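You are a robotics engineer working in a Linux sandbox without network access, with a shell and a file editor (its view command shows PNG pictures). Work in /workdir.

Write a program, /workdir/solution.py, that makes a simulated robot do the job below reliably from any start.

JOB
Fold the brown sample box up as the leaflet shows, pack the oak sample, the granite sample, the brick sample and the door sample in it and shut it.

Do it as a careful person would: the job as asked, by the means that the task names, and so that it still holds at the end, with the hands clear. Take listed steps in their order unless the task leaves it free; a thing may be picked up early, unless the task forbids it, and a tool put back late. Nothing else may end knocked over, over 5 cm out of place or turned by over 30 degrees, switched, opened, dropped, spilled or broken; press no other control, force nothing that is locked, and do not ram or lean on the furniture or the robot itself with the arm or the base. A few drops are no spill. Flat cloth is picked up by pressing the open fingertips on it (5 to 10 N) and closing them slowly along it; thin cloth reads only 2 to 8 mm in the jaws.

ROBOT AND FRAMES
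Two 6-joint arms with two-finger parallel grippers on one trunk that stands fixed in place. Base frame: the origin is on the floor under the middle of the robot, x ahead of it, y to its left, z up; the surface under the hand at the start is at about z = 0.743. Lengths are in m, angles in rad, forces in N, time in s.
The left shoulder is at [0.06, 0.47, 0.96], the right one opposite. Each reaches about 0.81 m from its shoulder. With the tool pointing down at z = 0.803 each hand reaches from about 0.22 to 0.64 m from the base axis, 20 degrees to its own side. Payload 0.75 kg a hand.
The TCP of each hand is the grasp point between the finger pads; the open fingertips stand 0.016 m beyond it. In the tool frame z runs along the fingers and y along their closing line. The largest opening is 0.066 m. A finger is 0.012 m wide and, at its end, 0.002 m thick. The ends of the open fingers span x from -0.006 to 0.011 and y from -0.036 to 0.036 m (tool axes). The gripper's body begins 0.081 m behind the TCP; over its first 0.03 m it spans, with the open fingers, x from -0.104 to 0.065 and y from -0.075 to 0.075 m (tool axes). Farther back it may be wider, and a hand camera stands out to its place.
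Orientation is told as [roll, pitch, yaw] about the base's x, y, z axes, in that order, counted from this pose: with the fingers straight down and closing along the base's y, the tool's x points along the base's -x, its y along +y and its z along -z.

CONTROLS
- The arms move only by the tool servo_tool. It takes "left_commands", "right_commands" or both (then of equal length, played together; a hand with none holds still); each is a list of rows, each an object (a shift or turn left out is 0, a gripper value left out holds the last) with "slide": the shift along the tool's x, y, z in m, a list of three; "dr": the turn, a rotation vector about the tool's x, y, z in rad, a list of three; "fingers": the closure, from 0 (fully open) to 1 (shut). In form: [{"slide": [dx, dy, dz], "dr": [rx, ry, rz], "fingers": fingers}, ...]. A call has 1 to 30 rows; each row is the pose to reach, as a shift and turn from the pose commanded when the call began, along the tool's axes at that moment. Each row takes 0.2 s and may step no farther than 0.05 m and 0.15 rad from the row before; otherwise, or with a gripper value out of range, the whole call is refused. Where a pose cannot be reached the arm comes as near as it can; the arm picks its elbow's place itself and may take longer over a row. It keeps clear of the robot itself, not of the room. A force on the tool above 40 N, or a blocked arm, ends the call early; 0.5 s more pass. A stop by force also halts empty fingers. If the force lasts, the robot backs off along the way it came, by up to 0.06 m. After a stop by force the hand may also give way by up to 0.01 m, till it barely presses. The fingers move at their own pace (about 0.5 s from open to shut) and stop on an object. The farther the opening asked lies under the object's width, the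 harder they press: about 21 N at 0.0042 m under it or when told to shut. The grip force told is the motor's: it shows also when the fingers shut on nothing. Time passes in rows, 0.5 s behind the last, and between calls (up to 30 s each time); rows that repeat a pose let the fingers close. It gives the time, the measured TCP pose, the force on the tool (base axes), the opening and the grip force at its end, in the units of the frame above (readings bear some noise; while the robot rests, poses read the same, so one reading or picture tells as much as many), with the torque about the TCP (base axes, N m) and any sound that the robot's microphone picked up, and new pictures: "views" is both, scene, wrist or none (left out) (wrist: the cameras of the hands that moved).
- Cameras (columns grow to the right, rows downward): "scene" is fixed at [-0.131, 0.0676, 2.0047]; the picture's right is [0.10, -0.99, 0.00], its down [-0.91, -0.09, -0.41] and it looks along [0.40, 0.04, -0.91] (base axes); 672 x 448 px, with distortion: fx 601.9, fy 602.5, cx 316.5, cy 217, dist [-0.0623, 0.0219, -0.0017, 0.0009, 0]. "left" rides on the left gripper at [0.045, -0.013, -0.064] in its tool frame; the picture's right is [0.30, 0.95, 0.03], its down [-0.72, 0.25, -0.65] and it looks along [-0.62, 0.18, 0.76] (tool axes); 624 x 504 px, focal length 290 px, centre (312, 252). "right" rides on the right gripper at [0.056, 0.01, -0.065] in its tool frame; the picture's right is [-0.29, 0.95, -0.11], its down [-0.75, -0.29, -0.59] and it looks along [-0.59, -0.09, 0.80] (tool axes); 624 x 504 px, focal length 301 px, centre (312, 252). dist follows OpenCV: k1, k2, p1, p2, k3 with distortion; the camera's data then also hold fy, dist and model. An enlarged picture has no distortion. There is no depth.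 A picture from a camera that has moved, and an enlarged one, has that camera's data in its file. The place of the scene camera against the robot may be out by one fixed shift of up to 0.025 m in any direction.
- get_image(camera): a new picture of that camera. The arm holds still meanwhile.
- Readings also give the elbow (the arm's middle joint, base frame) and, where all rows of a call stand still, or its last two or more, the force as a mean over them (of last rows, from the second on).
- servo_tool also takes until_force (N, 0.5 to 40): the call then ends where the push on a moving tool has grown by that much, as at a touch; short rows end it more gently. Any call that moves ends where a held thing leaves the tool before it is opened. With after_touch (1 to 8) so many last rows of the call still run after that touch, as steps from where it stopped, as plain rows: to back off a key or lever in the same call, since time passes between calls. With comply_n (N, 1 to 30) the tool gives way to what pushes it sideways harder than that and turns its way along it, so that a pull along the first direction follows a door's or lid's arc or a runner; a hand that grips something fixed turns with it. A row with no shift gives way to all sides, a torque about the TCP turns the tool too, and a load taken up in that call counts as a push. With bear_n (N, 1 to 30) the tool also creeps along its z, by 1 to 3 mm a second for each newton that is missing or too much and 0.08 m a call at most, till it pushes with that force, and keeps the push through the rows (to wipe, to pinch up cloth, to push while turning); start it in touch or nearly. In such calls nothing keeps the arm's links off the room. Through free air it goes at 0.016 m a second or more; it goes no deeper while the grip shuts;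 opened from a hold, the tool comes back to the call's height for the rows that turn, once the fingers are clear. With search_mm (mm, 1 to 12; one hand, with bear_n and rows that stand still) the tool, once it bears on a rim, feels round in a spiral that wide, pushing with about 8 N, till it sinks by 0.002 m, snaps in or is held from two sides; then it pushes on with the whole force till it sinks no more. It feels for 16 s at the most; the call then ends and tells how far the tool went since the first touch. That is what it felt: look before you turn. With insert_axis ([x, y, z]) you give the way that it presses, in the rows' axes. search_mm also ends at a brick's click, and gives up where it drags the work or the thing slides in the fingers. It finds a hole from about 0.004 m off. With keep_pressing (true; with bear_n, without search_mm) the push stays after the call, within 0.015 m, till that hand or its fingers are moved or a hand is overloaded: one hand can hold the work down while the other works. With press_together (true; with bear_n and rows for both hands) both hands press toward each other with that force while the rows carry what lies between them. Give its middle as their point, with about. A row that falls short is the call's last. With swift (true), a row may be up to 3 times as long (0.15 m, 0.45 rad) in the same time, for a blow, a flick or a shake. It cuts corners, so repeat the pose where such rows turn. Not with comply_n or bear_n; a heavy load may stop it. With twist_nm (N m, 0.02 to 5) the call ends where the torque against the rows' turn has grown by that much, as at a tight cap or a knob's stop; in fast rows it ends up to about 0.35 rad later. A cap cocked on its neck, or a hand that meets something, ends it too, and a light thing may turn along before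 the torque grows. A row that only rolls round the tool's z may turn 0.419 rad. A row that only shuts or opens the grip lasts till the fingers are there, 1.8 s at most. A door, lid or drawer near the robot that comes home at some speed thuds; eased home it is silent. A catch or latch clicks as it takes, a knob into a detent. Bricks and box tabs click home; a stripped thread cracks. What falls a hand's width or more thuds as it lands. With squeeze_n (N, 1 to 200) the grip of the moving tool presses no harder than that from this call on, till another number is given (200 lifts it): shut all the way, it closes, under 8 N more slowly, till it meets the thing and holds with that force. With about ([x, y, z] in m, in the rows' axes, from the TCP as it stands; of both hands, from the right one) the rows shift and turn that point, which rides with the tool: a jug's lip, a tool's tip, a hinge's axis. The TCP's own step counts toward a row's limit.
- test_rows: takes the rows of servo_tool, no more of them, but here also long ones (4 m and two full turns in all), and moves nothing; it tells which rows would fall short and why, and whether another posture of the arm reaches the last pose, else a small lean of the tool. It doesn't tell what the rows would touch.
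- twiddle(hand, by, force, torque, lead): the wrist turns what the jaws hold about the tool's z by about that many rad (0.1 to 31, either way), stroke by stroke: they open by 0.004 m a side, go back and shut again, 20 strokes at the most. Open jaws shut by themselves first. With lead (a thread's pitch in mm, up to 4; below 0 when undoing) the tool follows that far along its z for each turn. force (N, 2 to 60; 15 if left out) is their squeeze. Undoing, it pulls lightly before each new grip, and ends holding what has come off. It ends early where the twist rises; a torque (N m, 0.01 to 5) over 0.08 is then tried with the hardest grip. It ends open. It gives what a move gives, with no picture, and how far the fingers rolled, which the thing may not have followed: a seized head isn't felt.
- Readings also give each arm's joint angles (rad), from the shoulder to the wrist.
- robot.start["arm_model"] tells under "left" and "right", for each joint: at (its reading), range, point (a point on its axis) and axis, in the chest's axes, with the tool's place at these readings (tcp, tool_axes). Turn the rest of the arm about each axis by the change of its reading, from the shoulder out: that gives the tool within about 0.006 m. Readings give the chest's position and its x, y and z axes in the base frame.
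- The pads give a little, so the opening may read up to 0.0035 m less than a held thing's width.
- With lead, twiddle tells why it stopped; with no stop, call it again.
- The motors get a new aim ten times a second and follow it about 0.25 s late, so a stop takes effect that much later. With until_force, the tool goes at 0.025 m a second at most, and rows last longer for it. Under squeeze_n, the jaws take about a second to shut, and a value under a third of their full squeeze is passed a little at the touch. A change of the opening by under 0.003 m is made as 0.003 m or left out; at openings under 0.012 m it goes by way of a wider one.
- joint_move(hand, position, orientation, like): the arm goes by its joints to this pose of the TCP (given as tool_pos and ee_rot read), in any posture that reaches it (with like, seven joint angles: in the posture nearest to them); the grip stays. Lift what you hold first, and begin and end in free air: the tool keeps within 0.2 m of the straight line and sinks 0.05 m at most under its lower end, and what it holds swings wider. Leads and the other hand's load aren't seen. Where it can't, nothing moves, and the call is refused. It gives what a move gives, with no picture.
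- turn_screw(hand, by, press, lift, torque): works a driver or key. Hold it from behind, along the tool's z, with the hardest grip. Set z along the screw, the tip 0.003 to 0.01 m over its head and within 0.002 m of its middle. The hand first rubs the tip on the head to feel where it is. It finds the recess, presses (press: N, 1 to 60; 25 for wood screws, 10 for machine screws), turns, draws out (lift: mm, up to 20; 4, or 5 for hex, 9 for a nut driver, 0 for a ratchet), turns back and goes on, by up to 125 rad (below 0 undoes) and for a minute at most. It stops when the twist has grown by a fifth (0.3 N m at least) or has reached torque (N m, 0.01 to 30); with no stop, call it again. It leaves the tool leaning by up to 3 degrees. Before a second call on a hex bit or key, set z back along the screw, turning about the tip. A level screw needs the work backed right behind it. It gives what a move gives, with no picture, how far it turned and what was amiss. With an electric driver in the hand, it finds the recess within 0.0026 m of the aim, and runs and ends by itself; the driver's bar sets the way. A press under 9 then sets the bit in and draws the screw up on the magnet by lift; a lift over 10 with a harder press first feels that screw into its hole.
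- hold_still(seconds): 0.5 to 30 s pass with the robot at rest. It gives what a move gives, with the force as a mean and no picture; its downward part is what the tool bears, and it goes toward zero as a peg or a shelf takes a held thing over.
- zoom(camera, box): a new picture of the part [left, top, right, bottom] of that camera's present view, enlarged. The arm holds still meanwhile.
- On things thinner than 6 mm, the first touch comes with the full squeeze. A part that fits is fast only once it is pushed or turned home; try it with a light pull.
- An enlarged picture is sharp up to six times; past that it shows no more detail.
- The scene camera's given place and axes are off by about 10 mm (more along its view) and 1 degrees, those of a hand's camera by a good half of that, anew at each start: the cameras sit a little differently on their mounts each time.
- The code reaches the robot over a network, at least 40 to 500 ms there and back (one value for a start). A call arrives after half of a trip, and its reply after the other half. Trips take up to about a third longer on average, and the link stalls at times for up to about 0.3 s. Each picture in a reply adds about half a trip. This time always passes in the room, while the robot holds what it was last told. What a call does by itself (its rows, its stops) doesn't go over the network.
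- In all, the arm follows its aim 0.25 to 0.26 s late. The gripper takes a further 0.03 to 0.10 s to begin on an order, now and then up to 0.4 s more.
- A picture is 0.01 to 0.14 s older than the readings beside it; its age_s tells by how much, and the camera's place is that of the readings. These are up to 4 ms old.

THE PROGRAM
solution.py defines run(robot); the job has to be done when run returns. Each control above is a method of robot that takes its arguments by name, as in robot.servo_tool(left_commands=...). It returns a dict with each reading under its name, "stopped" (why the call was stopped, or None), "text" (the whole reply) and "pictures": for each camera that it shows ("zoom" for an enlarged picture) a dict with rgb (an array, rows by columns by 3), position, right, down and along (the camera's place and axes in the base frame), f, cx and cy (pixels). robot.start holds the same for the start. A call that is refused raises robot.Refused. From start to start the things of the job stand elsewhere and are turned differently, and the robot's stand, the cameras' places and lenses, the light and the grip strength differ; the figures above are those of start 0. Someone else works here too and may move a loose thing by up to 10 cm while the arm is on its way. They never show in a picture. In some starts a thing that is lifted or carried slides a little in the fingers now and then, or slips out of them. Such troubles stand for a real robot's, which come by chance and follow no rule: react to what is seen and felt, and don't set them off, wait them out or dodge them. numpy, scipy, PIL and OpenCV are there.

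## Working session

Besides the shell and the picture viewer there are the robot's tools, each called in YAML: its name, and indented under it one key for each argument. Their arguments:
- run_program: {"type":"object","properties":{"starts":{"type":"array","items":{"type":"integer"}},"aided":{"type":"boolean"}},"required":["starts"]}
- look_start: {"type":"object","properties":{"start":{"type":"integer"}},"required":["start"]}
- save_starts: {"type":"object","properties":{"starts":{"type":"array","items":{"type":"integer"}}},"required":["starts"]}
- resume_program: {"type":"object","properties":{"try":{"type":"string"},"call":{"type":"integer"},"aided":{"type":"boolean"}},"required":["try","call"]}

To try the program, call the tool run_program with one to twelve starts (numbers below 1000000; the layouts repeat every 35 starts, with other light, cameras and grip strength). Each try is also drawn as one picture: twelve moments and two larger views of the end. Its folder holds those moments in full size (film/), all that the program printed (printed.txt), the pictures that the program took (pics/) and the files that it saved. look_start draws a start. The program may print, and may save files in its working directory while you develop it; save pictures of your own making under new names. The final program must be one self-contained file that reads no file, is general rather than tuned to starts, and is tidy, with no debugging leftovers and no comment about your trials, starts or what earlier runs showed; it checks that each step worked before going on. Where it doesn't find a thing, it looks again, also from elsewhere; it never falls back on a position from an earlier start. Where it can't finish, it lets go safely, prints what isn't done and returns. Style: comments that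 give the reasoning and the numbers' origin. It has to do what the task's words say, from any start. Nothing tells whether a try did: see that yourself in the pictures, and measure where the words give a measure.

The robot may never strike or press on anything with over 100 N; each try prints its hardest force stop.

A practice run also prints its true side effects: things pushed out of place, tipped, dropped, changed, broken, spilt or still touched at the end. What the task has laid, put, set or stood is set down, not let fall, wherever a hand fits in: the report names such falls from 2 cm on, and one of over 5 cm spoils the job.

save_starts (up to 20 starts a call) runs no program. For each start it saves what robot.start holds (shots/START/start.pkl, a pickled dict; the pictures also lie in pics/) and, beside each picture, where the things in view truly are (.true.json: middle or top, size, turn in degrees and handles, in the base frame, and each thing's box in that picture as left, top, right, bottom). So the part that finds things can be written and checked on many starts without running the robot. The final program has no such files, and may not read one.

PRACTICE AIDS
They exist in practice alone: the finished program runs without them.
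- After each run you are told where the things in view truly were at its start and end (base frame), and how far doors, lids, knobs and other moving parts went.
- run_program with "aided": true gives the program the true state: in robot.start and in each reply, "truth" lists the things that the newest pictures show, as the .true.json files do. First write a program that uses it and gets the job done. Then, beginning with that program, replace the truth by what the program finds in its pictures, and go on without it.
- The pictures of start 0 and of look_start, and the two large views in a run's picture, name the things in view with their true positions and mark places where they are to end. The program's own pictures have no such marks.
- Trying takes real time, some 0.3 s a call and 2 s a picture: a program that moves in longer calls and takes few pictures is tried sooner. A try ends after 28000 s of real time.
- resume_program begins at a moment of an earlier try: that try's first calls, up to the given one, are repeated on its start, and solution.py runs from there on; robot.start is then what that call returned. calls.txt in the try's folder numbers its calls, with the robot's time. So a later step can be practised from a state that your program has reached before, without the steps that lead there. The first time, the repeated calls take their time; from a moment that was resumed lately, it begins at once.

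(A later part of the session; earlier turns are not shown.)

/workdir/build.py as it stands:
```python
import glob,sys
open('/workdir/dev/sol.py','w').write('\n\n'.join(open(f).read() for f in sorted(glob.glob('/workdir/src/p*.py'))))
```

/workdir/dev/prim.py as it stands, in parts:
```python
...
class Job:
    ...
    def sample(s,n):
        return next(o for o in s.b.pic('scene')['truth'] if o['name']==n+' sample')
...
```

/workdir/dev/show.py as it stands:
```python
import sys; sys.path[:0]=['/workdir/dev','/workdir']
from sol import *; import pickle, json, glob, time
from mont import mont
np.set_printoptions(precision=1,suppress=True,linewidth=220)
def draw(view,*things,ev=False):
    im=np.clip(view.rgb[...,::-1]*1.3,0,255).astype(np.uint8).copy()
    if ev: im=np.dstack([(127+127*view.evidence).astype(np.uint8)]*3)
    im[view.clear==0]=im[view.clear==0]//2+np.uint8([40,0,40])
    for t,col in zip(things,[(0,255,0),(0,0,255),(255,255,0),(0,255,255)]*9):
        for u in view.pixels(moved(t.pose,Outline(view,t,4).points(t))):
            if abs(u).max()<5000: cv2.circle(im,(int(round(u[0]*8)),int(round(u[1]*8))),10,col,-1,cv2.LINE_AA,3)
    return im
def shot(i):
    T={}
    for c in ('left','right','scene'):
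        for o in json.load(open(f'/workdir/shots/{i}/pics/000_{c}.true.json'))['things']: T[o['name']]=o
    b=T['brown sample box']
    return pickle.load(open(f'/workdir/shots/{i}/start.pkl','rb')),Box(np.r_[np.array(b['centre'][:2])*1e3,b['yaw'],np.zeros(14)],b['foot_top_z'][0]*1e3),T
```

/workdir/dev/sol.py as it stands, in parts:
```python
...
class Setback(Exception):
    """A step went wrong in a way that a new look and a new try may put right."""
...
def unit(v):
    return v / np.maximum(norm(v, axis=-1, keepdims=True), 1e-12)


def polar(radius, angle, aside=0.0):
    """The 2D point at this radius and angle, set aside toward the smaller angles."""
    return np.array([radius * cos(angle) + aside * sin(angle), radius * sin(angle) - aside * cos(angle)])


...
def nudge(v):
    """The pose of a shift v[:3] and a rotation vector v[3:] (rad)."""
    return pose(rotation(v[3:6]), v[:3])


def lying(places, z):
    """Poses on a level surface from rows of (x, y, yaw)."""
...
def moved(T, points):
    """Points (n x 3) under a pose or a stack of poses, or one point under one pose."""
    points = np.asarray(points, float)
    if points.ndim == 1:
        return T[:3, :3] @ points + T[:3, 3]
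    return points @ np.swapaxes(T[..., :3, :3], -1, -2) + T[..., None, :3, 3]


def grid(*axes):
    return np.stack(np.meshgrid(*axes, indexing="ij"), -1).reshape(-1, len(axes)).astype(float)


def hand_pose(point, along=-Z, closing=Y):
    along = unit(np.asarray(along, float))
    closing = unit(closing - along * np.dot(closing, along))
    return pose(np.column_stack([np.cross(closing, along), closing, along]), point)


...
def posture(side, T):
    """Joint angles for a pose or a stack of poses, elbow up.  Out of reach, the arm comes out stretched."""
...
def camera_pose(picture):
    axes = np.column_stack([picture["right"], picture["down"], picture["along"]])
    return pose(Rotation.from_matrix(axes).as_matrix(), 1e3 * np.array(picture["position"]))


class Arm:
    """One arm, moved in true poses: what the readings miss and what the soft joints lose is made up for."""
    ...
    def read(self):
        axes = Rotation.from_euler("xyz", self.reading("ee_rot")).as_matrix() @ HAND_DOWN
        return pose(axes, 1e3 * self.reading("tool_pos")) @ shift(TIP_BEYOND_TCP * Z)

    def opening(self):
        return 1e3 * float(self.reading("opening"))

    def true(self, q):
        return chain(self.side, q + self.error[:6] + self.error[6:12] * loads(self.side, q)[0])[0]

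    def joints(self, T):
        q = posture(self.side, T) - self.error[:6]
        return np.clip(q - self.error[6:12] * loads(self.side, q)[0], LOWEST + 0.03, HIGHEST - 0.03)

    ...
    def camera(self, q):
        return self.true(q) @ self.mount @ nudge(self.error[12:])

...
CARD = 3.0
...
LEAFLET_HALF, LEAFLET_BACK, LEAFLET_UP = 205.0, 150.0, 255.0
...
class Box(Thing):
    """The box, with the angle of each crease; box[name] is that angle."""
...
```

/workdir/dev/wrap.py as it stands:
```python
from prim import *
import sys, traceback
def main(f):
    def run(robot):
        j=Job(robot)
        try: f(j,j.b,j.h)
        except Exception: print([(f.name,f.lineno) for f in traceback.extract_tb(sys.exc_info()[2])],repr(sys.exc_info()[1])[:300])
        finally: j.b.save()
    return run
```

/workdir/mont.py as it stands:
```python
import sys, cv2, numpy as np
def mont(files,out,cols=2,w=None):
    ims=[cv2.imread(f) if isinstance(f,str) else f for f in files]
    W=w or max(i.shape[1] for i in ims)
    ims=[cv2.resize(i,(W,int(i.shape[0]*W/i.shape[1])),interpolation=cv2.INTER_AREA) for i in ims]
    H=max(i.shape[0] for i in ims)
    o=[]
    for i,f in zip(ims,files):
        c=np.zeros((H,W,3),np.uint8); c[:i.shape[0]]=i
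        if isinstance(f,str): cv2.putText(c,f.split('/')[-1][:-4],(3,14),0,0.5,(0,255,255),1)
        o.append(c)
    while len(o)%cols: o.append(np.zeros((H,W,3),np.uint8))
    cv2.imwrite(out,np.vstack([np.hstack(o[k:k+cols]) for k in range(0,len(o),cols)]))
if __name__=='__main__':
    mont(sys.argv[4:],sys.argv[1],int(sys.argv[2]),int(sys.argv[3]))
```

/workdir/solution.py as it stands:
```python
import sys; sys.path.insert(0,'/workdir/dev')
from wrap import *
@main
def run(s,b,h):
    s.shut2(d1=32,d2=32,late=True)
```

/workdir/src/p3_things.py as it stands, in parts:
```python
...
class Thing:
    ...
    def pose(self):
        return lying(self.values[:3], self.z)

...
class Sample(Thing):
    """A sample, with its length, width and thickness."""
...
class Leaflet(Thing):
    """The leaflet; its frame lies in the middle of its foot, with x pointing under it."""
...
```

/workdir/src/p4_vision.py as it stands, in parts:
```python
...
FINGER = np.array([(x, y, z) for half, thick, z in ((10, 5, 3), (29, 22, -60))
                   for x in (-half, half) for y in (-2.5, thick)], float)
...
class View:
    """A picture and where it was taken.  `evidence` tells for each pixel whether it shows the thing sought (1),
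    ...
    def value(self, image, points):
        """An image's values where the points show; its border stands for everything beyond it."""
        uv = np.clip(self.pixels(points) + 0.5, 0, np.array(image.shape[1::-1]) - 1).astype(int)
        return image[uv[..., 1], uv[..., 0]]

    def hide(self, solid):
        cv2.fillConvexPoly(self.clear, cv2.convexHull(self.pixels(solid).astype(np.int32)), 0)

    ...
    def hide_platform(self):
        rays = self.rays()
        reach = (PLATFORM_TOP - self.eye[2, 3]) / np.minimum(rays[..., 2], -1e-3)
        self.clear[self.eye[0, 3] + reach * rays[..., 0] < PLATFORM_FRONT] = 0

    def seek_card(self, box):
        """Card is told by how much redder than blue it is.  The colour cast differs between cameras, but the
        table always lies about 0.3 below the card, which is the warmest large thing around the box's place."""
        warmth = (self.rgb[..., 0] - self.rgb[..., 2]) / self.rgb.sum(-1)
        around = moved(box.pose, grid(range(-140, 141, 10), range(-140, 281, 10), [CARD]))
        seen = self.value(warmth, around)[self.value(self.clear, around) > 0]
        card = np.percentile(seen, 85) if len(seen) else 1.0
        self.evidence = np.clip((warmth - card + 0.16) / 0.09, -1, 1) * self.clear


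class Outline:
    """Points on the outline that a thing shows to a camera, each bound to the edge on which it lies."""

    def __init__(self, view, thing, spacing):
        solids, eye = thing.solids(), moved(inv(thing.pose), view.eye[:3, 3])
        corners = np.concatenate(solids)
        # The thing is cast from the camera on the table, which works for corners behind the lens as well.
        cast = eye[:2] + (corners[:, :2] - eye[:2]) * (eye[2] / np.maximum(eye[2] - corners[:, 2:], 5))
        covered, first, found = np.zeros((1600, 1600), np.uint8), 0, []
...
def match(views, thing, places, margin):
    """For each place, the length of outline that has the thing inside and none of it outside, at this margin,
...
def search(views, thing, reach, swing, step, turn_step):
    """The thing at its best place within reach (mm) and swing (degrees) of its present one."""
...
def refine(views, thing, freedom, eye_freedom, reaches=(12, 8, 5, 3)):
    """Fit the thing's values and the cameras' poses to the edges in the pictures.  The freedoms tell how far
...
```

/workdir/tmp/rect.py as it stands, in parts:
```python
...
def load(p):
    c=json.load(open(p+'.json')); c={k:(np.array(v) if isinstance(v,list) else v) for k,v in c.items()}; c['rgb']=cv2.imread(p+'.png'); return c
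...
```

View /workdir/tmp/a.png

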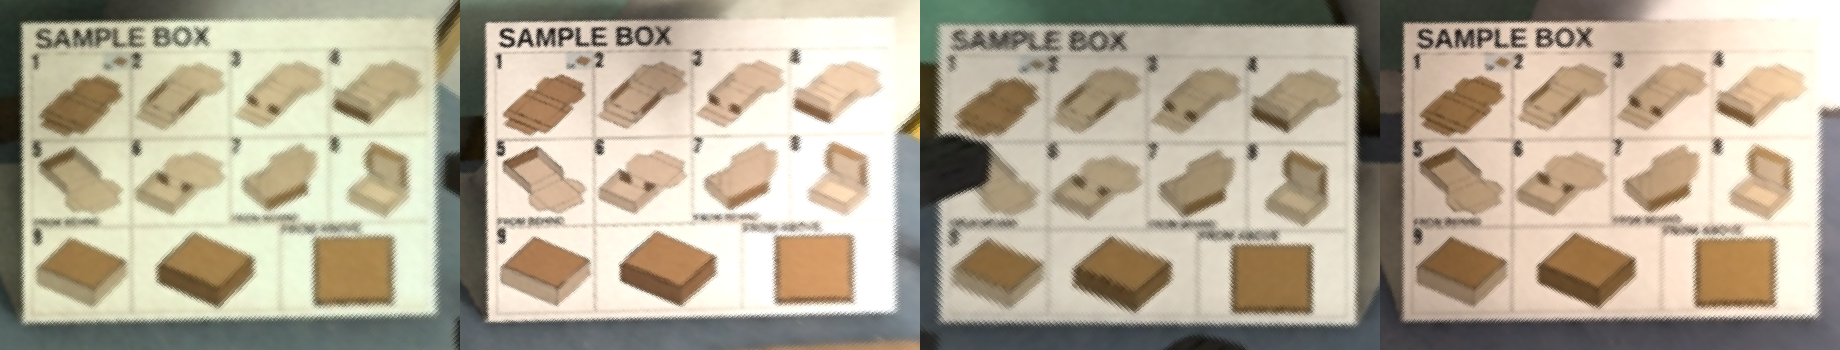

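View /workdir/tmp/b.png

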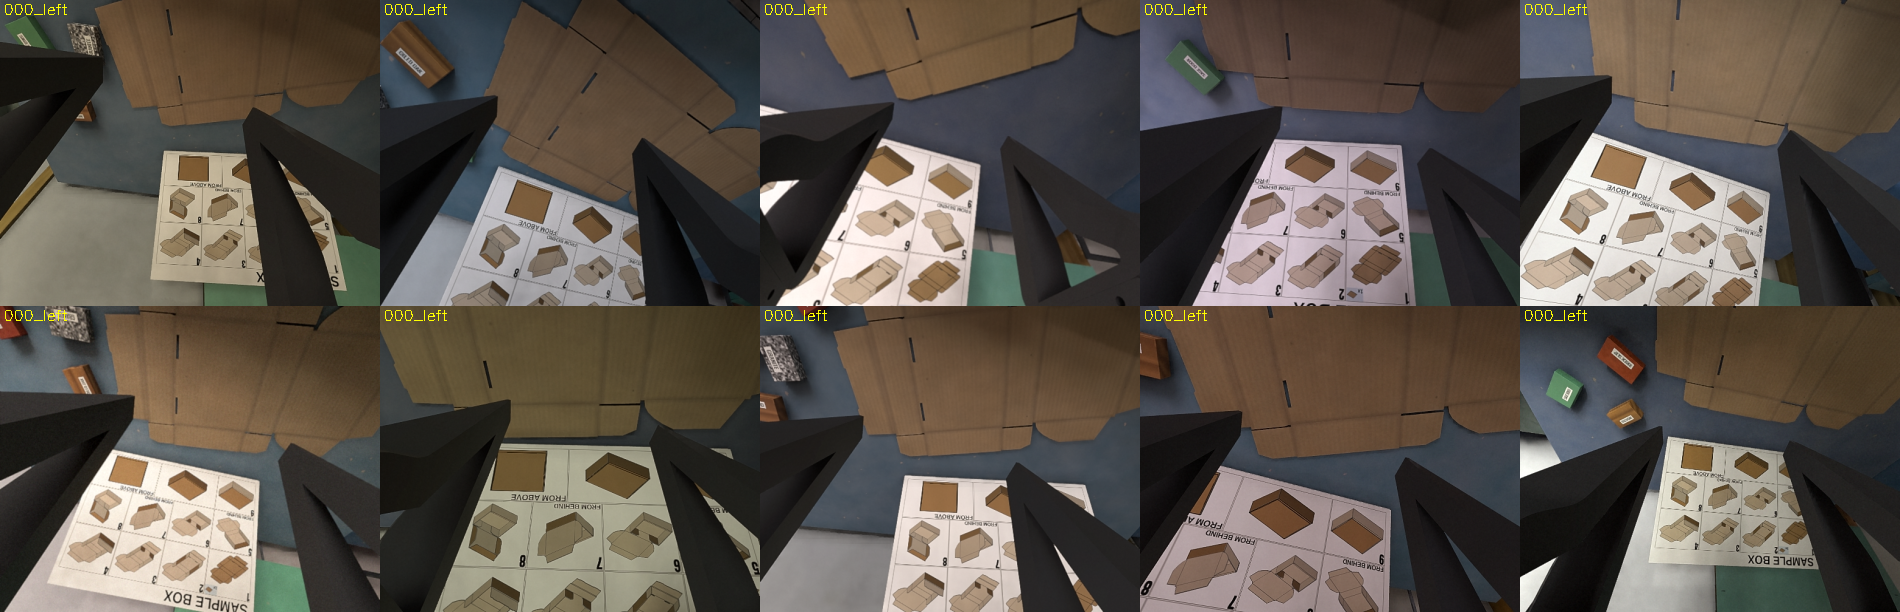

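```bash
cd /workdir && python3 - <<'E'
s=open('src/p4_vision.py').read()
old=s[s.index('    def seek_card(self, box):'):s.index('class Outline')]
new='''    def warmth(self):
        return (self.rgb[..., 0] - self.rgb[..., 2]) / self.rgb.sum(-1)

    def colours_round(self, box):
        """The colours of the card and of the table: the warmest and the coldest that are common near the box."""
        around = moved(box.pose, grid(range(-180, 181, 10), range(-220, 341, 10), [CARD]))
        around = around[self.value(self.clear, around) > 0]
        if len(around) < 100:
            raise Setback("the box is out of sight")
        colours = self.value(self.rgb, around)[np.argsort(self.value(self.warmth(), around))]
        return [np.median(colours[int(a * len(colours)):int(b * len(colours))], 0)
                for a, b in ((0.8, 0.9), (0.02, 0.1))]

    def seek_card(self, box):
        """Card is told by how much redder than blue it is.  The colour cast differs between cameras, but the
        table always lies about 0.3 below the card."""
        card = self.colours_round(box)[0]
        self.evidence = np.clip((self.warmth() - (card[0] - card[2]) / card.sum() + 0.16) / 0.09, -1, 1) * self.clear

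    def seek_samples(self, table):
        """Oak, brick and door differ from the table in hue, the granite by its speckles."""
        hue = norm(self.rgb / self.rgb.sum(-1, keepdims=True) - table / table.sum(), axis=-1)
        light = np.log(self.rgb.sum(-1))
        small = cv2.getStructuringElement(cv2.MORPH_ELLIPSE, (5, 5))
        speckle = cv2.morphologyEx(light, cv2.MORPH_CLOSE, small) - cv2.morphologyEx(light, cv2.MORPH_OPEN, small)
        unlike = np.maximum(hue / 0.1, speckle / 0.15).astype(np.float32)
        self.evidence = np.clip(2.5 * (cv2.morphologyEx(unlike, cv2.MORPH_CLOSE, small) - 1), -1, 1) * self.clear


'''
open('src/p4_vision.py','w').write(s.replace(old,new))
E
cat > src/p5_finding.py <<'E'
def hand_view(arm, picture):
    """The view of a hand camera, with its own fingers and the robot's platform left out."""
    view = View(picture, arm.camera(posture(arm.side, arm.read())))
    hand = view.eye @ inv(arm.mount @ nudge(arm.error[12:]))
    for side in (-1, 1):
        view.hide(moved(hand, (FINGER + arm.opening() / 2 * Y) * (1, side, 1)))
    view.hide_platform()
    return view


# A hand camera's view of the flat blank: the joint readings, the camera's pose in the blank's frame as the
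# picture alone tells it, and the matrix that weighs an error of that pose.
Sighting = namedtuple("Sighting", "arm q view eye weight")


def sighting_of(blank, arm, view):
    """Readings may be 6 degrees off, which is some 50 mm on the table, so the blank is first searched for."""
    view.seek_card(blank)
    near = search([view], search([view], blank, 80, 12, 8, 3), 12, 4, 3, 1)
    fit = refine([view], near, 0 * near.values, (30, 0.1), reaches=(24, 16, 12, 8, 5, 3))
    if fit.points < 60 or fit.share < 0.7:
        return None
    # However well the picture fits, the arm's model is good to about 0.5 mm and 0.002 rad only.
    doubt = inv(fit.information[-6:, -6:]) + np.diag(np.repeat((0.5, 0.002), 3)) ** 2
    return Sighting(arm, posture(arm.side, arm.read()), view, inv(fit.thing.pose) @ fit.eyes[0],
                    np.linalg.cholesky(inv(doubt)).T)


def calibrate(arms, sightings, blank):
    """Set the arms' errors so that all sightings agree on one place of the blank, and return it at that place."""
    def misfit(x):
        for arm, error in zip(arms, x[4:].reshape(len(arms), -1)):
            arm.error = error
        off = [inv(lying(x[:3], x[3]) @ s.eye) @ s.arm.camera(s.q) for s in sightings]
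        return np.concatenate([s.weight @ np.r_[E[:3, 3], cv2.Rodrigues(E[:3, :3])[0][:, 0]]
                               for s, E in zip(sightings, off)] + [x[4:] / size[4:]])

    size = np.r_[20, 20, 2, 20, np.tile(Arm.ERROR_SIZE, len(arms))]
    x = np.concatenate([blank.values[:3], [blank.z]] + [arm.error for arm in arms])
    x = least_squares(misfit, x, x_scale=size, loss="soft_l1", f_scale=3, max_nfev=8).x
    misfit(x)
    return Box(np.r_[x[:3], blank.values[3:]], x[3])


def find_leaflet(views, colours, blank):
    """The leaflet is where its white margins, its four dark brown drawings and the table before it agree best
    with the pictures.  Its points are given as (up the sheet, to the left)."""
    white = np.r_[grid([7], range(-195, 196, 30)), grid(range(30, 291, 37), (-199, 199)),
                  grid((20, 50, 85, 182), (-180, -60, 92))]
    brown = np.concatenate([at + grid((-12, 12), (-20, 20)) for at in ((58, 148), (52, 24), (50, -124), (215, 148))])
    sheet = np.r_[white, brown] @ [unit(np.array([LEAFLET_BACK, 0, LEAFLET_UP])), Y]
    points = np.r_[sheet, grid([-9], range(-195, 196, 30), [0])]
    pattern = np.where(np.arange(len(points)) < len(white), 1.0, -1.0)
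    # Paper is redder than the table and bluer than the card: 1.5 and 3 times as bright as the card in these.
    whiteness = [np.clip(np.log((view.rgb / card / (1, 1, 1.8)).min(-1)) / 0.3, -1, 1) * view.clear
                 for view, (card, _) in zip(views, colours)]

    def agreement(places):
        at = moved(lying(places, blank.z), points)
        return sum(view.value(image, at) @ (pattern - pattern.mean()) for view, image in zip(views, whiteness))

    places = grid(range(380, 850, 15), range(-100, 600, 15), range(-45, 46, 5))
    for step in (6, 2, 0):
        score = np.concatenate([agreement(part) for part in np.array_split(places, 10)])
        places = places[score.argmax()] + step * grid(range(-3, 4), range(-3, 4), np.arange(-3, 4) / 3)
    return Leaflet(places[0], blank.z), score.max() / len(points)


def fit_sample(views, at, z):
    """The sample that lies within about 15 mm of a point, or None."""
    tries = [search(views, Sample([*at, yaw, *Sample.USUAL], z), 16, 0, 4, 1) for yaw in range(0, 180, 15)]
    best = max(tries, key=lambda sample: match(views, sample, sample.values[None, :3], 4)[0])
    return refine(views, best, (8, 8, 8, 6, 4, 2), (1.5, 0.002), reaches=(10, 6, 4))


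def sample_spots(views, z, xs, ys):
    """Points of the grid xs by ys where something of a sample's size has table all round it, the best first."""
    spots = grid(xs, ys, [z + 10])[:, None]
    inside, ring = (np.array([(*polar(radius, a), 0) for a in range(0, 360, 30)]) for radius in (15, 58))
    score, seen = 0, 0.5
    for view in views:
        score += np.minimum(view.value(view.evidence, spots + inside).mean(1),
                            0.3 - view.value(view.evidence, spots + ring).mean(1))
        seen += view.value(view.clear, spots + inside).mean(1)
    score, found = score / seen, []
    while score.max() > 0.2 and len(found) < 10:
        found.append((spots[score.argmax(), 0, :2], score.max()))
        score[norm(spots[:, 0, :2] - found[-1][0], axis=1) < 45] = 0
    return found
E
python3 build.py && cat > tmp/t3.py <<'E'
from show import *
L=pickle.load(open('runs/004_start11/log.pkl','rb'))
for e in L:
    for p in e['pictures'].values(): p['rgb']=cv2.imdecode(p['rgb'],1)
class R: start=L[0]
arms=[Arm(R,'left'),Arm(R,'right')]; _,B,T=shot(11)
p=L[0]['pictures']['scene']; v=View(p,camera_pose(p)); v.hide_platform()
b=Box(np.r_[380,250,0,np.zeros(14)],743); v.seek_card(b); b=search([v],b,220,45,14,4); b=search([v],b,20,6,5,1.5)
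S=[]; ims=[]; hist=[]
tests=[hand_pose([x,y,0],a,c) for x,y,a,c in [(130,0,-Z,X),(130,0,X-Z,X),(-130,0,-Z,X),(-130,0,-X-Z,X),(0,-80,-Z,Y),(0,300,-Z,Y),(115,228,-Z,X),(-115,228,-Z,X)]]
for e in L[1:]:
    for a in arms:
        if a.side in e['pictures']:
            a.reply=e; t=time.time(); w=hand_view(a,e['pictures'][a.side])
            try: s=sighting_of(b,a,w)
            except Setback: s=None
            t1=time.time()
            if s: S.append(s); b=calibrate(arms,S,b)
            hist.append((arms[0].error.copy(),b))
            print(a.side[0],int(s is not None),b.values[:3],round(b.z,1),round(t1-t,1),round(time.time()-t1,1),end=' | ')
print(); print(arms[0].error*np.r_[[1e3]*12,1,1,1,[1e3]*3]); print(arms[1].error*np.r_[[1e3]*12,1,1,1,[1e3]*3])
print(np.array([(inv(b.pose@s.eye)@s.arm.camera(s.q))[:3,3] for s in S]).T)
Q=[arms[0].joints(b.pose@t) for t in tests]
for k in (3,7,11,15,21):
    arms[0].error,bb=hist[k]; print(k,np.array([(inv(bb.pose)@arms[0].true(q)-t)[:3,3] for q,t in zip(Q,tests)]).T.ravel())
E
PYTHONPATH=dev:$PYTHONPATH python3 tmp/t3.py
```

```text
l 0 [394. 138.   0.] 743 0.1 0.0 | l 1 [397.2 142.5   1.1] 736.9 0.1 0.0 | l 1 [397.8 149.4   0.3] 733.6 0.1 0.1 | l 1 [409.5 144.6   1.1] 737.4 0.1 0.2 | l 0 [409.5 144.6   1.1] 737.4 0.1 0.0 | l 1 [411.6 142.9   1.3] 736.6 0.1 0.2 | l 1 [411.7 143.2   1. ] 731.4 0.1 0.3 | l 1 [412.1 142.6   1.1] 730.9 0.1 0.3 | l 1 [412.5 142.5   1. ] 731.6 0.1 0.3 | l 1 [412.4 142.3   1. ] 731.2 0.1 0.2 | l 1 [412.4 142.3   1. ] 730.1 0.1 0.4 | l 1 [410.7 144.6   1.1] 730.1 0.1 0.5 | l 1 [410.6 144.3   1.1] 731.1 0.1 0.5 | l 1 [410.  144.5   1. ] 732.0 0.1 0.7 | l 1 [409.9 144.5   1.1] 731.9 0.1 0.8 | l 1 [409.8 144.8   1.1] 732.1 0.1 0.8 | l 0 [409.8 144.8   1.1] 732.1 0.1 0.0 | l 1 [410.2 144.4   1.1] 731.7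 0.1 0.4 | l 1 [410.  144.7   1.1] 731.8 0.1 0.7 | l 1 [409.8 144.9   1.2] 732.6 0.1 0.5 | l 1 [408.9 145.4   1.2] 733.5 0.1 0.8 | l 1 [408.5 145.5   1.2] 733.4 0.1 0.9 | r 1 [408.8 145.9   1.3] 733.1 0.1 0.8 | r 0 [408.8 145.9   1.3] 733.1 0.1 0.0 | r 1 [403.5 140.2   0.4] 733.4 0.1 1.1 | r 1 [402.9 139.5   0.2] 733.3 0.1 0.8 | r 0 [402.9 139.5   0.2] 733.3 0.1 0.0 | r 1 [404.  140.5   0.4] 733.1 0.1 0.8 | r 1 [405.2 141.7   0.6] 733.0 0.1 1.1 | r 1 [405.3 141.7   0.6] 733.0 0.1 1.1 | r 1 [404.9 140.8   0.5] 732.1 0.1 1.1 | r 0 [404.9 140.8   0.5] 732.1 0.1 0.0 | r 1 [405.3 140.4   0.6] 731.2 0.1 1.2 | r 1 [405.3 140.3   0.6] 730.9 0.1 0.7 | 
[-12.6   7.1  -8.4  72.9  20.1  19.6   0.   -0.    2.    0.8   2.3   0.4  -5.2   4.9   6.7   3.7  -7.6  -3.6]
[-20.9  10.6 -18.   79.7  -2.7 -15.5  -0.   -0.3   1.   -1.1   0.2   0.7  -0.4  -1.3  -0.7  12.5   4.4   3.2]
[[-1.5  1.4 -0.6 -1.4  2.  -1.4 -1.7 -5.6 -4.6  0.9  0.4 -1.5  0.2  2.3 -0.8  2.3 -1.2 -0.9 -1.6 -2.4  1.1  2.7 -5.5 -0.4  1.7  0.3  0.1  0.6]
 [-0.3  0.4 -1.7  0.5  2.1  2.8  1.5  6.1  4.9 -1.8 -1.3  0.2  0.7 -4.   0.6 -1.1  1.3 -0.8  2.3  1.4 -0.  -1.8 -1.3 -0.8 -0.3 -0.2  1.5  2.2]
 [-0.5 -0.7 -0.7 -0.8 -0.4  1.2  1.   6.1  0.6 -0.9  0.7  1.4 -0.8  0.1  2.1 -0.6  0.4  2.1  0.5  5.9 -0.6  0.7 10.2 -0.7  0.8  0.3  0.1  0.2]]
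3 [ 0.4  1.7 -0.  -0.1  0.5 -1.  -0.3 -1.4 -0.   0.5 -0.6 -0.7 -0.5  0.   0.2 -0.  -2.3 -2.  -3.7 -2.8 -2.6 -4.  -3.1 -4.7]
7 [-1.1 -0.7 -1.2 -1.4 -0.9 -0.9 -0.9 -1.   1.4  1.  -0.5  0.4  0.4  1.9  1.9  0.7  0.3  0.2 -0.5 -0.7  0.  -0.7 -0.3 -0.8]
11 [-0.7 -0.8 -0.9 -1.1 -0.4 -1.9 -1.4 -2.   0.2  0.1 -1.  -0.5 -0.5  0.   0.4 -0.4  0.4  0.3  0.3  0.1  0.3  0.3  0.3  0.3]
15 [-0.2  0.  -0.1 -0.2  0.1 -1.  -0.9 -0.6  0.3  0.2 -0.9 -0.8 -0.2 -0.1  0.3 -0.7 -0.5 -0.2 -0.4 -0.5 -0.5 -0.5 -0.4 -0.6]
21 [ 0.5  0.8  0.4  0.3  0.6 -0.4 -0.1 -0.3 -0.4 -0.1 -0.2 -0.5 -0.3 -0.7 -0.5 -0.5 -1.2 -0.9 -1.1 -0.8 -1.1 -1.1 -1.1 -1.3]
```

```bash
cd /workdir && for r in 033 035 037 042 043 044 045 046 047 048 049 053; do echo "== $r"; tail -n +5 runs/${r}*/solution.py | cut -c1-330; done; for r in 042 043 044 045; do echo "== $r"; cut -c1-150 runs/${r}*/printed.txt | tail -22; done
```

```text
== 033
    try:
        j.roll4()
    finally: j.b.save()
== 035
    try:
        j.carry('ls',(.40,.40),0); j.tip('ls','fw',55,40,-22); j.front()
    finally: j.b.save()
== 037
    try:
        j.tip2()
    finally: j.b.save()
== 042
    try:
        j.front2()
    except Exception:
        import traceback; print([(f.name,f.lineno) for f in traceback.extract_tb(sys.exc_info()[2])],repr(sys.exc_info()[1])[:300])
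    finally: j.b.save()
== 043
    try:
        H=hinge(s.B,s.ang,'fw'); P=[0,-.09,.03]; T=inv(H)@b.at(h); k=dict(lean=0,flip=np.sign(T[0,1])); print(s.st(H,k))
        for w,a,n in ((26,88,21),(20,85,20),(14,83,20),(8,85,20),(0,88,20)):
            b.push(h,[0,0,-2],lock=False); r=b.move(h,ht(H,(1.5,n),a,max(w,9)/2,0,**k),step=.002,hold=3,grip=1-w/66); s.see(P,s.st(H,k),wrist=False); s.noise(r)
        r=b.follow(h,[b.aim(h)]*3,grip=1-24/66); s.see(P,'open',wrist=False); s.noise(r)
    except Exception:
        import traceback; print([(f.name,f.lineno) for f in traceback.extract_tb(sys.exc_info()[2])],repr(sys.exc_info()[1])[:300])
    finally: j.b.save()
== 044
        H=hinge(s.B,s.ang,'fw'); P=[0,-.09,.03]; T=inv(H)@b.at(h); k=dict(lean=0,flip=np.sign(T[0,1])); print(s.st(H,k))
        for w,g,a,n in ((26,26,98,14),(20,0,98,13),(16,0,89,13),(13,0,80,13),(10,0,90,13)):
            b.push(h,[0,0,-2],lock=False); r=b.move(h,ht(H,(1.5,n),a,w/2,0,**k),step=.003,turn=.03,hold=3,grip=1-g/66); s.see(P,s.st(H,k),wrist=False); s.noise(r)
        r=b.follow(h,[b.aim(h)]*3,grip=1-24/66); s.see(P,'open',wrist=False); s.noise(r)
== 045
        H=hinge(s.B,s.ang,'fw'); P=[0,-.08,.01]; T=inv(H)@b.at(h); k=dict(lean=0,flip=np.sign(T[0,1])); print(s.st(H,k))
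        for w,g,a,n,sq in ((10,0,90,13,12),(10,0,90,13,6),(10,0,98,13,6),(10,10,90,13,200),(10,10,98,13,200),(10,10,98,5,200),(10,0,100,5,15)):
            b.push(h,[0,0,-6],lock=False); r=b.move(h,ht(H,(1.5,n),a,w/2,0,**k),step=.003,turn=.03,hold=5,grip=1-g/66,squeeze_n=sq); s.see(P,s.st(H,k),wrist=False); s.noise(r)
        b.peek(app(s.B,[.055,-.075,0]),20)
        r=b.follow(h,[b.aim(h)]*3,grip=1-16/66); s.see(P,'open',wrist=False); s.noise(r); b.peek(app(s.B,[.055,-.075,0]),20)
== 046
        b.push(h,[0,0,0]); b.follow(h,[up(b.aim(h),5)]*3,grip=.4); b.move(h,up(b.aim(h),90)); s.see([0,0,0])
        s.ear('lbe'); s.ear('rbe'); s.carry('ls',(.39,.25),0)
        s.lift('rlw'); s.over(140,172)
        s.lift('lf'); s.over(140,180)
== 047
        b.push(h,[0,0,0]); b.follow(h,[up(b.aim(h),5)]*3,grip=.4,squeeze_n=200); b.move(h,up(b.aim(h),90)); s.see([0,0,0])
        s.ear('lbe',fz=14); s.ear('rbe',fz=14); s.carry('ls',(.39,.25),0)
        s.lift('rlw',fz=26); s.over(140,172)
        s.lift('lf',fz=26); s.over(140,180)
== 048
        s.ear('lbe',fz=18); s.see([0,0,0],'',130)
        s.lift2('rlw'); s.pull('rlw'); s.over(140,172)
        s.lift2('lf'); s.pull('lf'); s.over(140,180)
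== 049
        s.back()
== 053
    s.see([0,.28,0]); H=hinge(s.B,s.ang,'lf'); T=inv(H)@b.aim(h); s.held=H,dict(lean=0,flip=np.sign(T[0,1])),33,[0,.28,0],0; s.over(112,112)
    s.see([-.09,.2,0]); s.grab('llw'); s.over2(168)
    s.back(); s.pack(); s.see([0,.12,.05],'packed',130); s.shut2()
== 042
3 start 397 363 733 y1.0 t0 fw=49 lbe=-8 lfe=86 ls=85 rfe=85 rs=79 F2,-0,-3 o26.7 g0
14 (92, 100, 14, 100, 3, -20, 1) 397 360 733 y1.0 t0 fw=78 iw=11 wt=10 F3,-1,1 o2.0 g33
16 (92, 148, 14, 148, 3, -10, 6) 397 360 733 y1.0 t0 fw=84 iw=12 lfe=89 rfe=91 wt=53 F-5,0,16 o2.0 g33
18 (92, 168, 14, 140, 32, 0, 12) 397 363 733 y1.0 t0 fw=92 lfe=110 rfe=100 wt=48 F-1,-7,16 o31.9 g9
20 (92, 185, 14, 110, 54, 5, 18) 397 365 733 y1.0 t0 rfe=105 rs=83 wt=64 F-3,-6,17 o56.0 g6
22 (92, 198, 14, 78, 54, 5, 22) 397 365 733 y1.0 t0 lfe=107 wt=69 F-6,0,33 o53.9 g0
24 (92, 198, 14, 78, 20, 6, 22) 397 367 733 y1.0 t0 iw=11 rfe=107 rs=86 wt=73 F-7,1,33 o19.1 g0
26 (92, 193, 34, 115, 20, 6, 5) 396 368 733 y1.0 t0 iw=38 ls=87 wt=62 F0,-2,17 o18.6 g0
28 (92, 193, 34, 110, 66, 8, 5) 398 377 733 y1.0 t0 rfe=105 rs=88 wt=64 F-2,1,4 o65.8 g0
30 (92, 210, 34, 90, 66, 8, 6) 397 377 733 y1.0 t0 iw=48 lfe=94 rfe=94 wt=75 F-2,2,4 o66.1 g0
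32 (92, 215, 34, 90, 40, 8, 6) 397 371 733 y1.0 t0 fw=88 lfe=91 rfe=91 wt=81 F4,-4,1 o40.6 g3
34 (92, 228, 35, 90, 32, 8, 5) 396 377 733 y0.0 t0 iw=46 ls=90 rs=90 wt=95 F-0,0,6 o32.5 g2
36 (90, 255, 38, 90, 19, 8, 5) 399 376 733 y1.0 t0 iw=63 wt=97 F-7,7,18 o21.5 g12
38 (90, 268, 42, 90, 10, 8, 5) 400 374 733 y1.0 t0 iw=68 wt=94 F-9,7,26 o20.3 g31
41 pinched 400 374 733 y1.0 t0 F-10,7,25 o20.0 g30
STOP 395.0 stopped in row 4 (left hand): the force on the tool passed its limit at 41 N (the readings are from after the stop); the commanded pose is 
44 pressed 401 374 733 y1.0 t0 iw=72 wt=91 F3,-1,5 o20.0 g29
[('run', 6), ('front2', 266), ('noise', 176)] AssertionError()
== 043
2 start 396 377 733 y0.0 t0 fw=89 iw=46 lbe=-8 lfe=90 ls=90 rfe=90 rs=90 wt=95 F-1,-1,6 o32.2 g2
in -29.7,26.9 out 2.5,29.6 op 32.2
4 in -24.4,20.4 out 1.1,22.5 op 25.5 397 378 733 y1.0 t0 iw=58 wt=97 F-4,2,5 o25.5 g2
6 in -21.8,20.4 out -0.7,21.5 op 21.2 397 380 733 y1.0 t0 iw=65 F-4,3,4 o21.2 g6
8 in -17.9,20.8 out 0.3,21.6 op 18.3 398 379 733 y1.0 t0 iw=77 wt=87 F-4,4,7 o18.3 g23
10 in -16.2,20.7 out 1.2,22.1 op 17.4 398 377 733 y1.0 t0 iw=80 wt=85 F5,-1,1 o17.4 g33
12 in -15.6,21.0 out 1.8,23.3 op 17.4 398 377 733 y1.0 t0 F2,0,3 o17.4 g33
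14 open 398 373 733 y1.0 t0 iw=75 F3,-1,-1 o22.9 g2
== 044
2 start 396 377 733 y0.0 t0 fw=89 iw=46 lbe=-8 ls=90 rfe=90 rs=90 wt=95 F-1,-1,6 o32.2 g2
in -29.7,26.9 out 2.5,29.6 op 32.2
(left the tool)
(left the tool)
6 in -23.3,11.8 out 2.8,18.6 op 26.4 398 378 733 y1.0 t0 iw=69 lfe=90 wt=92 F1,-1,3 o26.4 g5
8 in -12.2,13.8 out -2.7,18.2 op 9.6 399 383 733 y1.0 t0 iw=109 wt=71 F-2,1,7 o9.6 g33
10 in -9.5,16.7 out -1.4,19.6 op 8.1 401 380 736 y1.0 t1 F-4,2,1 o8.1 g29
12 in -7.7,17.9 out 0.3,19.5 op 8.1 400 379 749 y1.0 t9 bw=-2 iw=111 wt=69 F-2,2,0 o8.1 g29
14 in -6.0,14.8 out 2.1,17.8 op 8.1 399 376 733 y0.0 t0 bw=0 F4,-2,-3 o8.1 g29
16 open 399 370 733 y1.0 t0 iw=92 ls=88 rs=88 F4,-2,0 o24.4 g1
== 045
2 start 399 376 733 y0.0 t0 fw=90 iw=111 lbe=-8 lfe=90 ls=89 rfe=90 rs=88 wt=69 F4,-2,-2 o8.1 g29
in -7.0,14.9 out 1.1,17.9 op 8.1
4 in -6.6,13.9 out 1.8,16.9 op 8.4 400 376 733 y1.0 t0 F-5,2,4 o8.4 g14
6 in -7.0,13.9 out 1.7,16.9 op 8.7 400 376 733 y1.0 t0 F-4,2,3 o8.7 g8
8 in -7.4,13.5 out 2.6,18.0 op 10.1 400 376 733 y1.0 t0 iw=104 wt=77 F1,-2,-0 o10.1 g8
10 in -7.2,13.0 out 0.9,16.1 op 8.1 401 377 733 y1.0 t0 iw=106 wt=74 F-4,2,2 o8.1 g33
12 in -7.5,14.3 out 1.7,18.6 op 9.3 400 377 734 y1.0 t1 iw=102 wt=79 F4,-2,3 o9.3 g33
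14 in -7.5,11.5 out 2.0,15.9 op 9.6 400 377 733 y1.0 t0 F-7,2,25 o9.6 g34
['heard: click, click']
16 in -7.4,8.2 out 4.3,13.3 op 11.9 401 377 733 y1.0 t0 F-4,0,16 o11.9 g16
17  401 377 733 y1.0 t0 F-4,0,16 o11.9 g16
19 open 401 377 733 y1.0 t0 F1,0,1 o15.9 g0
20  401 377 733 y1.0 t0 F1,0,1 o15.9 g0
```

```bash
cd /workdir && for r in 035 037 046 047; do echo "== $r"; cut -c1-170 runs/${r}*/printed.txt | head -28; done; PYTHONPATH=dev:$PYTHONPATH python3 - <<'E'
from show import *
M=[]
for i in range(20):
    class R: start=shot(i)[0]
    M+=[np.r_[Arm(R,s).mount[:3,3],100*Arm(R,s).mount[:3,2],R.start['pictures'][s]['f']] for s in ('left','right')]
print(np.min(M,0),np.max(M,0))
E
```

```text
== 035
3 280.8 start [0.396, 0.312, 0.733] 0.0 0 {'lfe': 87.3, 'ls': 72.8, 'rfe': 86.4, 'lbe': -8.2, 'rs': 79.8} ([0.5, 0.5, -3.2], 0.0328, 0.1)
choose [ 0.43  3.   -1.  ]
13 294.9 carried [0.396, 0.397, 0.733] 0.0 0 {'ls': 78.0, 'lfe': 87.1, 'lbe': -8.2, 'rfe': 86.4, 'rs': 79.8, 'llw': 86.8} ([-0.4, 0.7, -2.6], 0.0328, 0.0)
{1: np.float64(0.08833711529843209), -1: np.float64(0.2248725006553839)} -1
22 314.1 tipped [0.396, 0.363, 0.782] 1.0 31 {'ls': 89.4, 'lfe': 86.5, 'fw': 24.7, 'wt': 4.2, 'lbe': -8.2, 'iw': 2.5, 'rfe': 85.8, 'bw': -2.2, 'rs': 79.7} ([-2.5, 4.1, 2.
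27 320.4 rest [0.397, 0.392, 0.733] -1.0 0 {'ls': 85.1, 'lfe': 86.5, 'fw': 9.5, 'lbe': -8.2, 'rfe': 85.8, 'rs': 79.4} ([-0.6, -0.1, -3.2], 0.027, 0.1)
Traceback (most recent call last):
  File "solution.py", line 6, in run
    j.carry('ls',(.40,.40),0); j.tip('ls','fw',55,40,-22); j.front()
                                                           ~~~~~~~^^
  File "/workdir/dev/prim.py", line 221, in front
    k=choose(b,h,lambda k:[T(*x,k) for x in K],s.z); G=lambda fw,a,slack:min(1,1-(w(fw,a)+slack)/66)
  File "/workdir/dev/prim.py", line 22, in choose
    assert o[0][0]<1e8
           ^^^^^^^^^^^
AssertionError
== 037
3 296.2 start [0.396, 0.397, 0.733] 0.0 0 {'ls': 78.0, 'lfe': 87.1, 'lbe': -8.2, 'rfe': 86.4, 'rs': 79.8, 'llw': 86.8} ([0.3, 0.3, -3.3], 0.0328, 0.1)
{1: 1000000000.0, -1: 1000000000.0}
12 309.9 key [0.394, 0.382, 0.781] 2.0 35 {'lfe': 86.4, 'ls': 89.2, 'fw': 32.0, 'wt': 2.0, 'rfe': 85.8, 'lbe': -8.2, 'bw': -2.0, 'rs': 79.7} ([-1.9, 2.5, 3.7], 0.0017, 32
14 312.3 key [0.397, 0.343, 0.802] 1.0 58 {'lfe': 87.8, 'ls': 90.0, 'fw': 58.1, 'rfe': 85.4, 'lbe': -8.2, 'bw': -2.0, 'rs': 79.7} ([-3.3, 9.7, 17.2], 0.002, 33.3)
16 314.8 key [0.399, 0.3, 0.814] 4.0 85 {'lfe': 89.0, 'ls': 86.6, 'fw': 85.0, 'lbe': -8.2, 'rfe': 88.4, 'rs': 79.4} ([-3.1, 8.4, 13.2], 0.0017, 33.1)
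18 317.2 key [0.4, 0.29, 0.814] 5.0 91 {'lfe': 104.9, 'ls': 86.0, 'fw': 91.1, 'lbe': -8.2, 'rfe': 94.3, 'rs': 79.3} ([-6.1, 13.1, 28.0], 0.0017, 33.0)
20 319.6 key [0.4, 0.29, 0.814] 5.0 91 {'lfe': 104.9, 'ls': 85.9, 'fw': 91.1, 'lbe': -8.2, 'rfe': 94.3, 'rs': 79.3} ([-5.5, 13.5, 28.6], 0.0017, 32.7)
22 322.0 key [0.4, 0.29, 0.814] 5.0 91 {'lfe': 104.7, 'ls': 85.9, 'fw': 91.1, 'lbe': -8.2, 'rfe': 94.3, 'rs': 79.3} ([-7.2, 12.0, 28.9], 0.0017, 33.0)
24 324.5 key [0.394, 0.331, 0.798] 2.0 53 {'lfe': 86.5, 'ls': 88.7, 'fw': 53.0, 'lbe': -8.2, 'rfe': 85.3, 'rs': 79.3} ([3.3, -2.3, -2.6], 0.0017, 33.1)
26 326.9 key [0.396, 0.363, 0.737] 0.0 3 {'lfe': 87.0, 'ls': 89.7, 'fw': 49.4, 'lbe': -8.2, 'rfe': 85.3, 'rs': 79.3} ([0.8, 0.3, 1.0], 0.0017, 33.4)
30 329.5 rest [0.397, 0.363, 0.733] 1.0 0 {'lfe': 86.4, 'ls': 85.1, 'fw': 49.3, 'lbe': -8.2, 'rfe': 85.3, 'rs': 79.3} ([3.1, -0.4, -3.1], 0.0267, 0.1)
== 046
2 start 401 377 733 y1.0 t0 fw=90 iw=100 lbe=-8 lfe=90 ls=89 rfe=90 rs=89 wt=79 F1,-1,2 o15.9 g0
6  401 377 733 y1.0 t0 F-0,-0,-3 o40.0 g0
16 half lbe 316 333 734 y-45.0 t1 lbe=45 llw=87 F-3,0,2 o2.0 g18
18 turned 314 334 734 y-47.0 t1 lbe=108 F4,-0,-3 o2.3 g17
23 rest 309 332 733 y-49.0 t0 lbe=56 F-0,1,-2 o33.1 g0
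32 half rbe 377 198 734 y26.0 t1 rbe=15 F4,-2,-4 o2.0 g17
34 turned 385 193 734 y29.0 t1 llw=92 rbe=77 F-4,2,1 o2.0 g17
39 rest 387 193 733 y30.0 t0 rbe=32 F0,0,-3 o33.1 g0
50 carried 394 251 733 y1.0 t0 ls=91 F0,-0,-4 o33.3 g0
choose [ 1.35 12.   -1.  ]
24 | in -6.7,2.3 out 52.4,1.2 op 59.2 | in 5.5,0.9 out 48.9,1.3 op 43.5 | in -2.9,0.8 out 49.0,1.1 op 51.9 | in -2.8,1.1 out 46.3,9.0 op 49.3 | in -0.8,1.0 out 40.4,2.6 o
75 rest 400 247 733 y3.0 t0 rlw=6 F4,1,-3 o6.1 g0
[('run', 6), ('run', 7), ('lift', 77), ('follow', 40), ('play', 35), ('call', 68), ('_answer', 54)] Refused('-1.219321206207686 is not a number from 0 to 1')
== 047
2 start 401 377 733 y1.0 t0 fw=90 iw=100 lbe=-8 lfe=90 ls=89 rfe=90 rs=89 wt=79 F1,-1,2 o15.9 g0
6  401 377 733 y1.0 t0 F0,1,-2 o40.0 g0
16 half lbe 372 354 733 y-15.0 t0 lbe=74 llw=87 F-0,-1,8 o1.7 g33
18 turned 371 356 733 y-16.0 t0 lbe=139 ls=91 F3,0,3 o2.0 g33
23 rest 301 332 733 y-53.0 t0 lbe=63 F-0,-1,-3 o32.8 g0
32 half rbe 300 331 733 y-52.0 t0 rbe=90 F6,-2,5 o1.7 g33
34 turned 300 331 733 y-52.0 t0 rbe=154 F-5,4,10 o2.0 g33
39 rest 302 321 733 y-49.0 t0 rbe=88 F0,-0,-3 o32.8 g0
50 carried 391 248 733 y0.0 t0 F-0,0,-3 o32.8 g0
choose [ 1.36 12.   -1.  ]
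24 | in -7.7,1.6 out 50.7,0.4 op 58.6 | in 5.5,0.4 out 50.1,0.9 op 44.7 | in -1.2,0.3 out 50.3,0.7 op 51.6 | in -3.5,0.7 out 46.5,8.2 op 50.2 | in 1.7,0.6 out 41.0,2.4 op
71 rest 398 241 733 y3.0 t0 rlw=5 F4,-0,-3 o6.1 g0
[('run', 6), ('run', 7), ('lift', 77), ('follow', 40), ('play', 35), ('call', 68), ('_answer', 54)] Refused('-1.4532639023953426 is not a number from 0 to 1')
[ 44.4 -19.5 -84.2 -64.2 -22.8  75.2 288.4] [ 57.1  21.2 -77.9 -51.7  21.   84.5 364.7]
```

```bash
cd /workdir && python3 mont.py tmp/a.png 3 640 $(ls runs/037*/pics/*zoom.png | sed -n '2,5p') $(ls runs/037*/film/* | sed -n '7,8p'); cut -c1-150 runs/048*/printed.txt | head -24
```

```text
3 start 391 248 733 y0.0 t0 fw=90 iw=100 lbe=63 lfe=90 ls=91 rbe=88 rfe=90 rs=90 wt=79 F0,0,-3 o32.8 g0
10 half lbe 391 249 733 y0.0 t0 lbe=89 llw=87 F-4,2,20 o1.7 g33
12 turned 384 242 733 y-5.0 t0 lbe=149 F4,-2,12 o1.7 g33
18 rest 384 242 733 y-5.0 t0 lbe=87 F0,1,-4 o32.8 g0
20  384 242 733 y-5.0 t0 F0,1,-4 o32.8 g0
choose [ 1.03  9.   -1.  ]
t-3.8 c0.93 | t-2.4 c0.75 | t-1.1 c-1.31 | in -8.3,0.6 out 53.5,2.1 op 61.8 | in -8.3,0.7 out 48.5,2.0 op 56.8 | in -12.9,1.3 out 17.9,31.7 op 41.2
31 top 375 243 733 y-5.0 t0 rlw=16 F12,-2,27 o41.2 g0
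34 rest 375 244 733 y-5.0 t0 F3,0,-4 o47.3 g0
choose [ 1.03  9.   -1.  ]
in 0.6,35.9 out 2.6,38.9 op 2.0
43 pulled 376 242 733 y-4.0 t0 rlw=89 F6,1,-0 o2.0 g33
45 turned 375 242 733 y-4.0 t0 rlw=141 F-0,1,11 o2.0 g33
48 pressed 375 242 733 y-4.0 t0 rlw=163 F-9,1,26 o11.9 g0
53 rest 394 230 733 y1.0 t0 rlw=96 F-1,0,-3 o39.7 g0
STOP 603.8 stopped in row 11 (left hand): the force on the tool passed its limit at 56 N (the readings are from after the stop); the commanded pose is
t-3.9 c0.93 | t-2.5 c-0.88 | in -9.0,0.5 out 50.2,0.6 op 59.2 | in -8.9,0.4 out 47.1,0.8 op 56.0 | in -8.5,2.0 out 38.0,32.1 op 53.9
64 top 395 231 733 y1.0 t0 lf=15 F-2,-0,10 o53.9 g0
STOP 605.2 stopped in row 3 (left hand): the force on the tool passed its limit at 47 N (the readings are from after the stop); the commanded pose is 
67 rest 396 231 733 y1.0 t0 F4,-1,-3 o56.0 g0
in -1.1,34.1 out 0.9,37.1 op 2.0
75 pulled 402 230 733 y2.0 t0 lf=89 F2,1,-2 o2.0 g33
77 turned 403 230 733 y2.0 t0 lf=142 F-7,0,12 o2.0 g33
STOP 634.5 stopped in row 22 (left hand): the force on the tool passed its limit at 44 N (the readings are from after the stop); the commanded pose is
```

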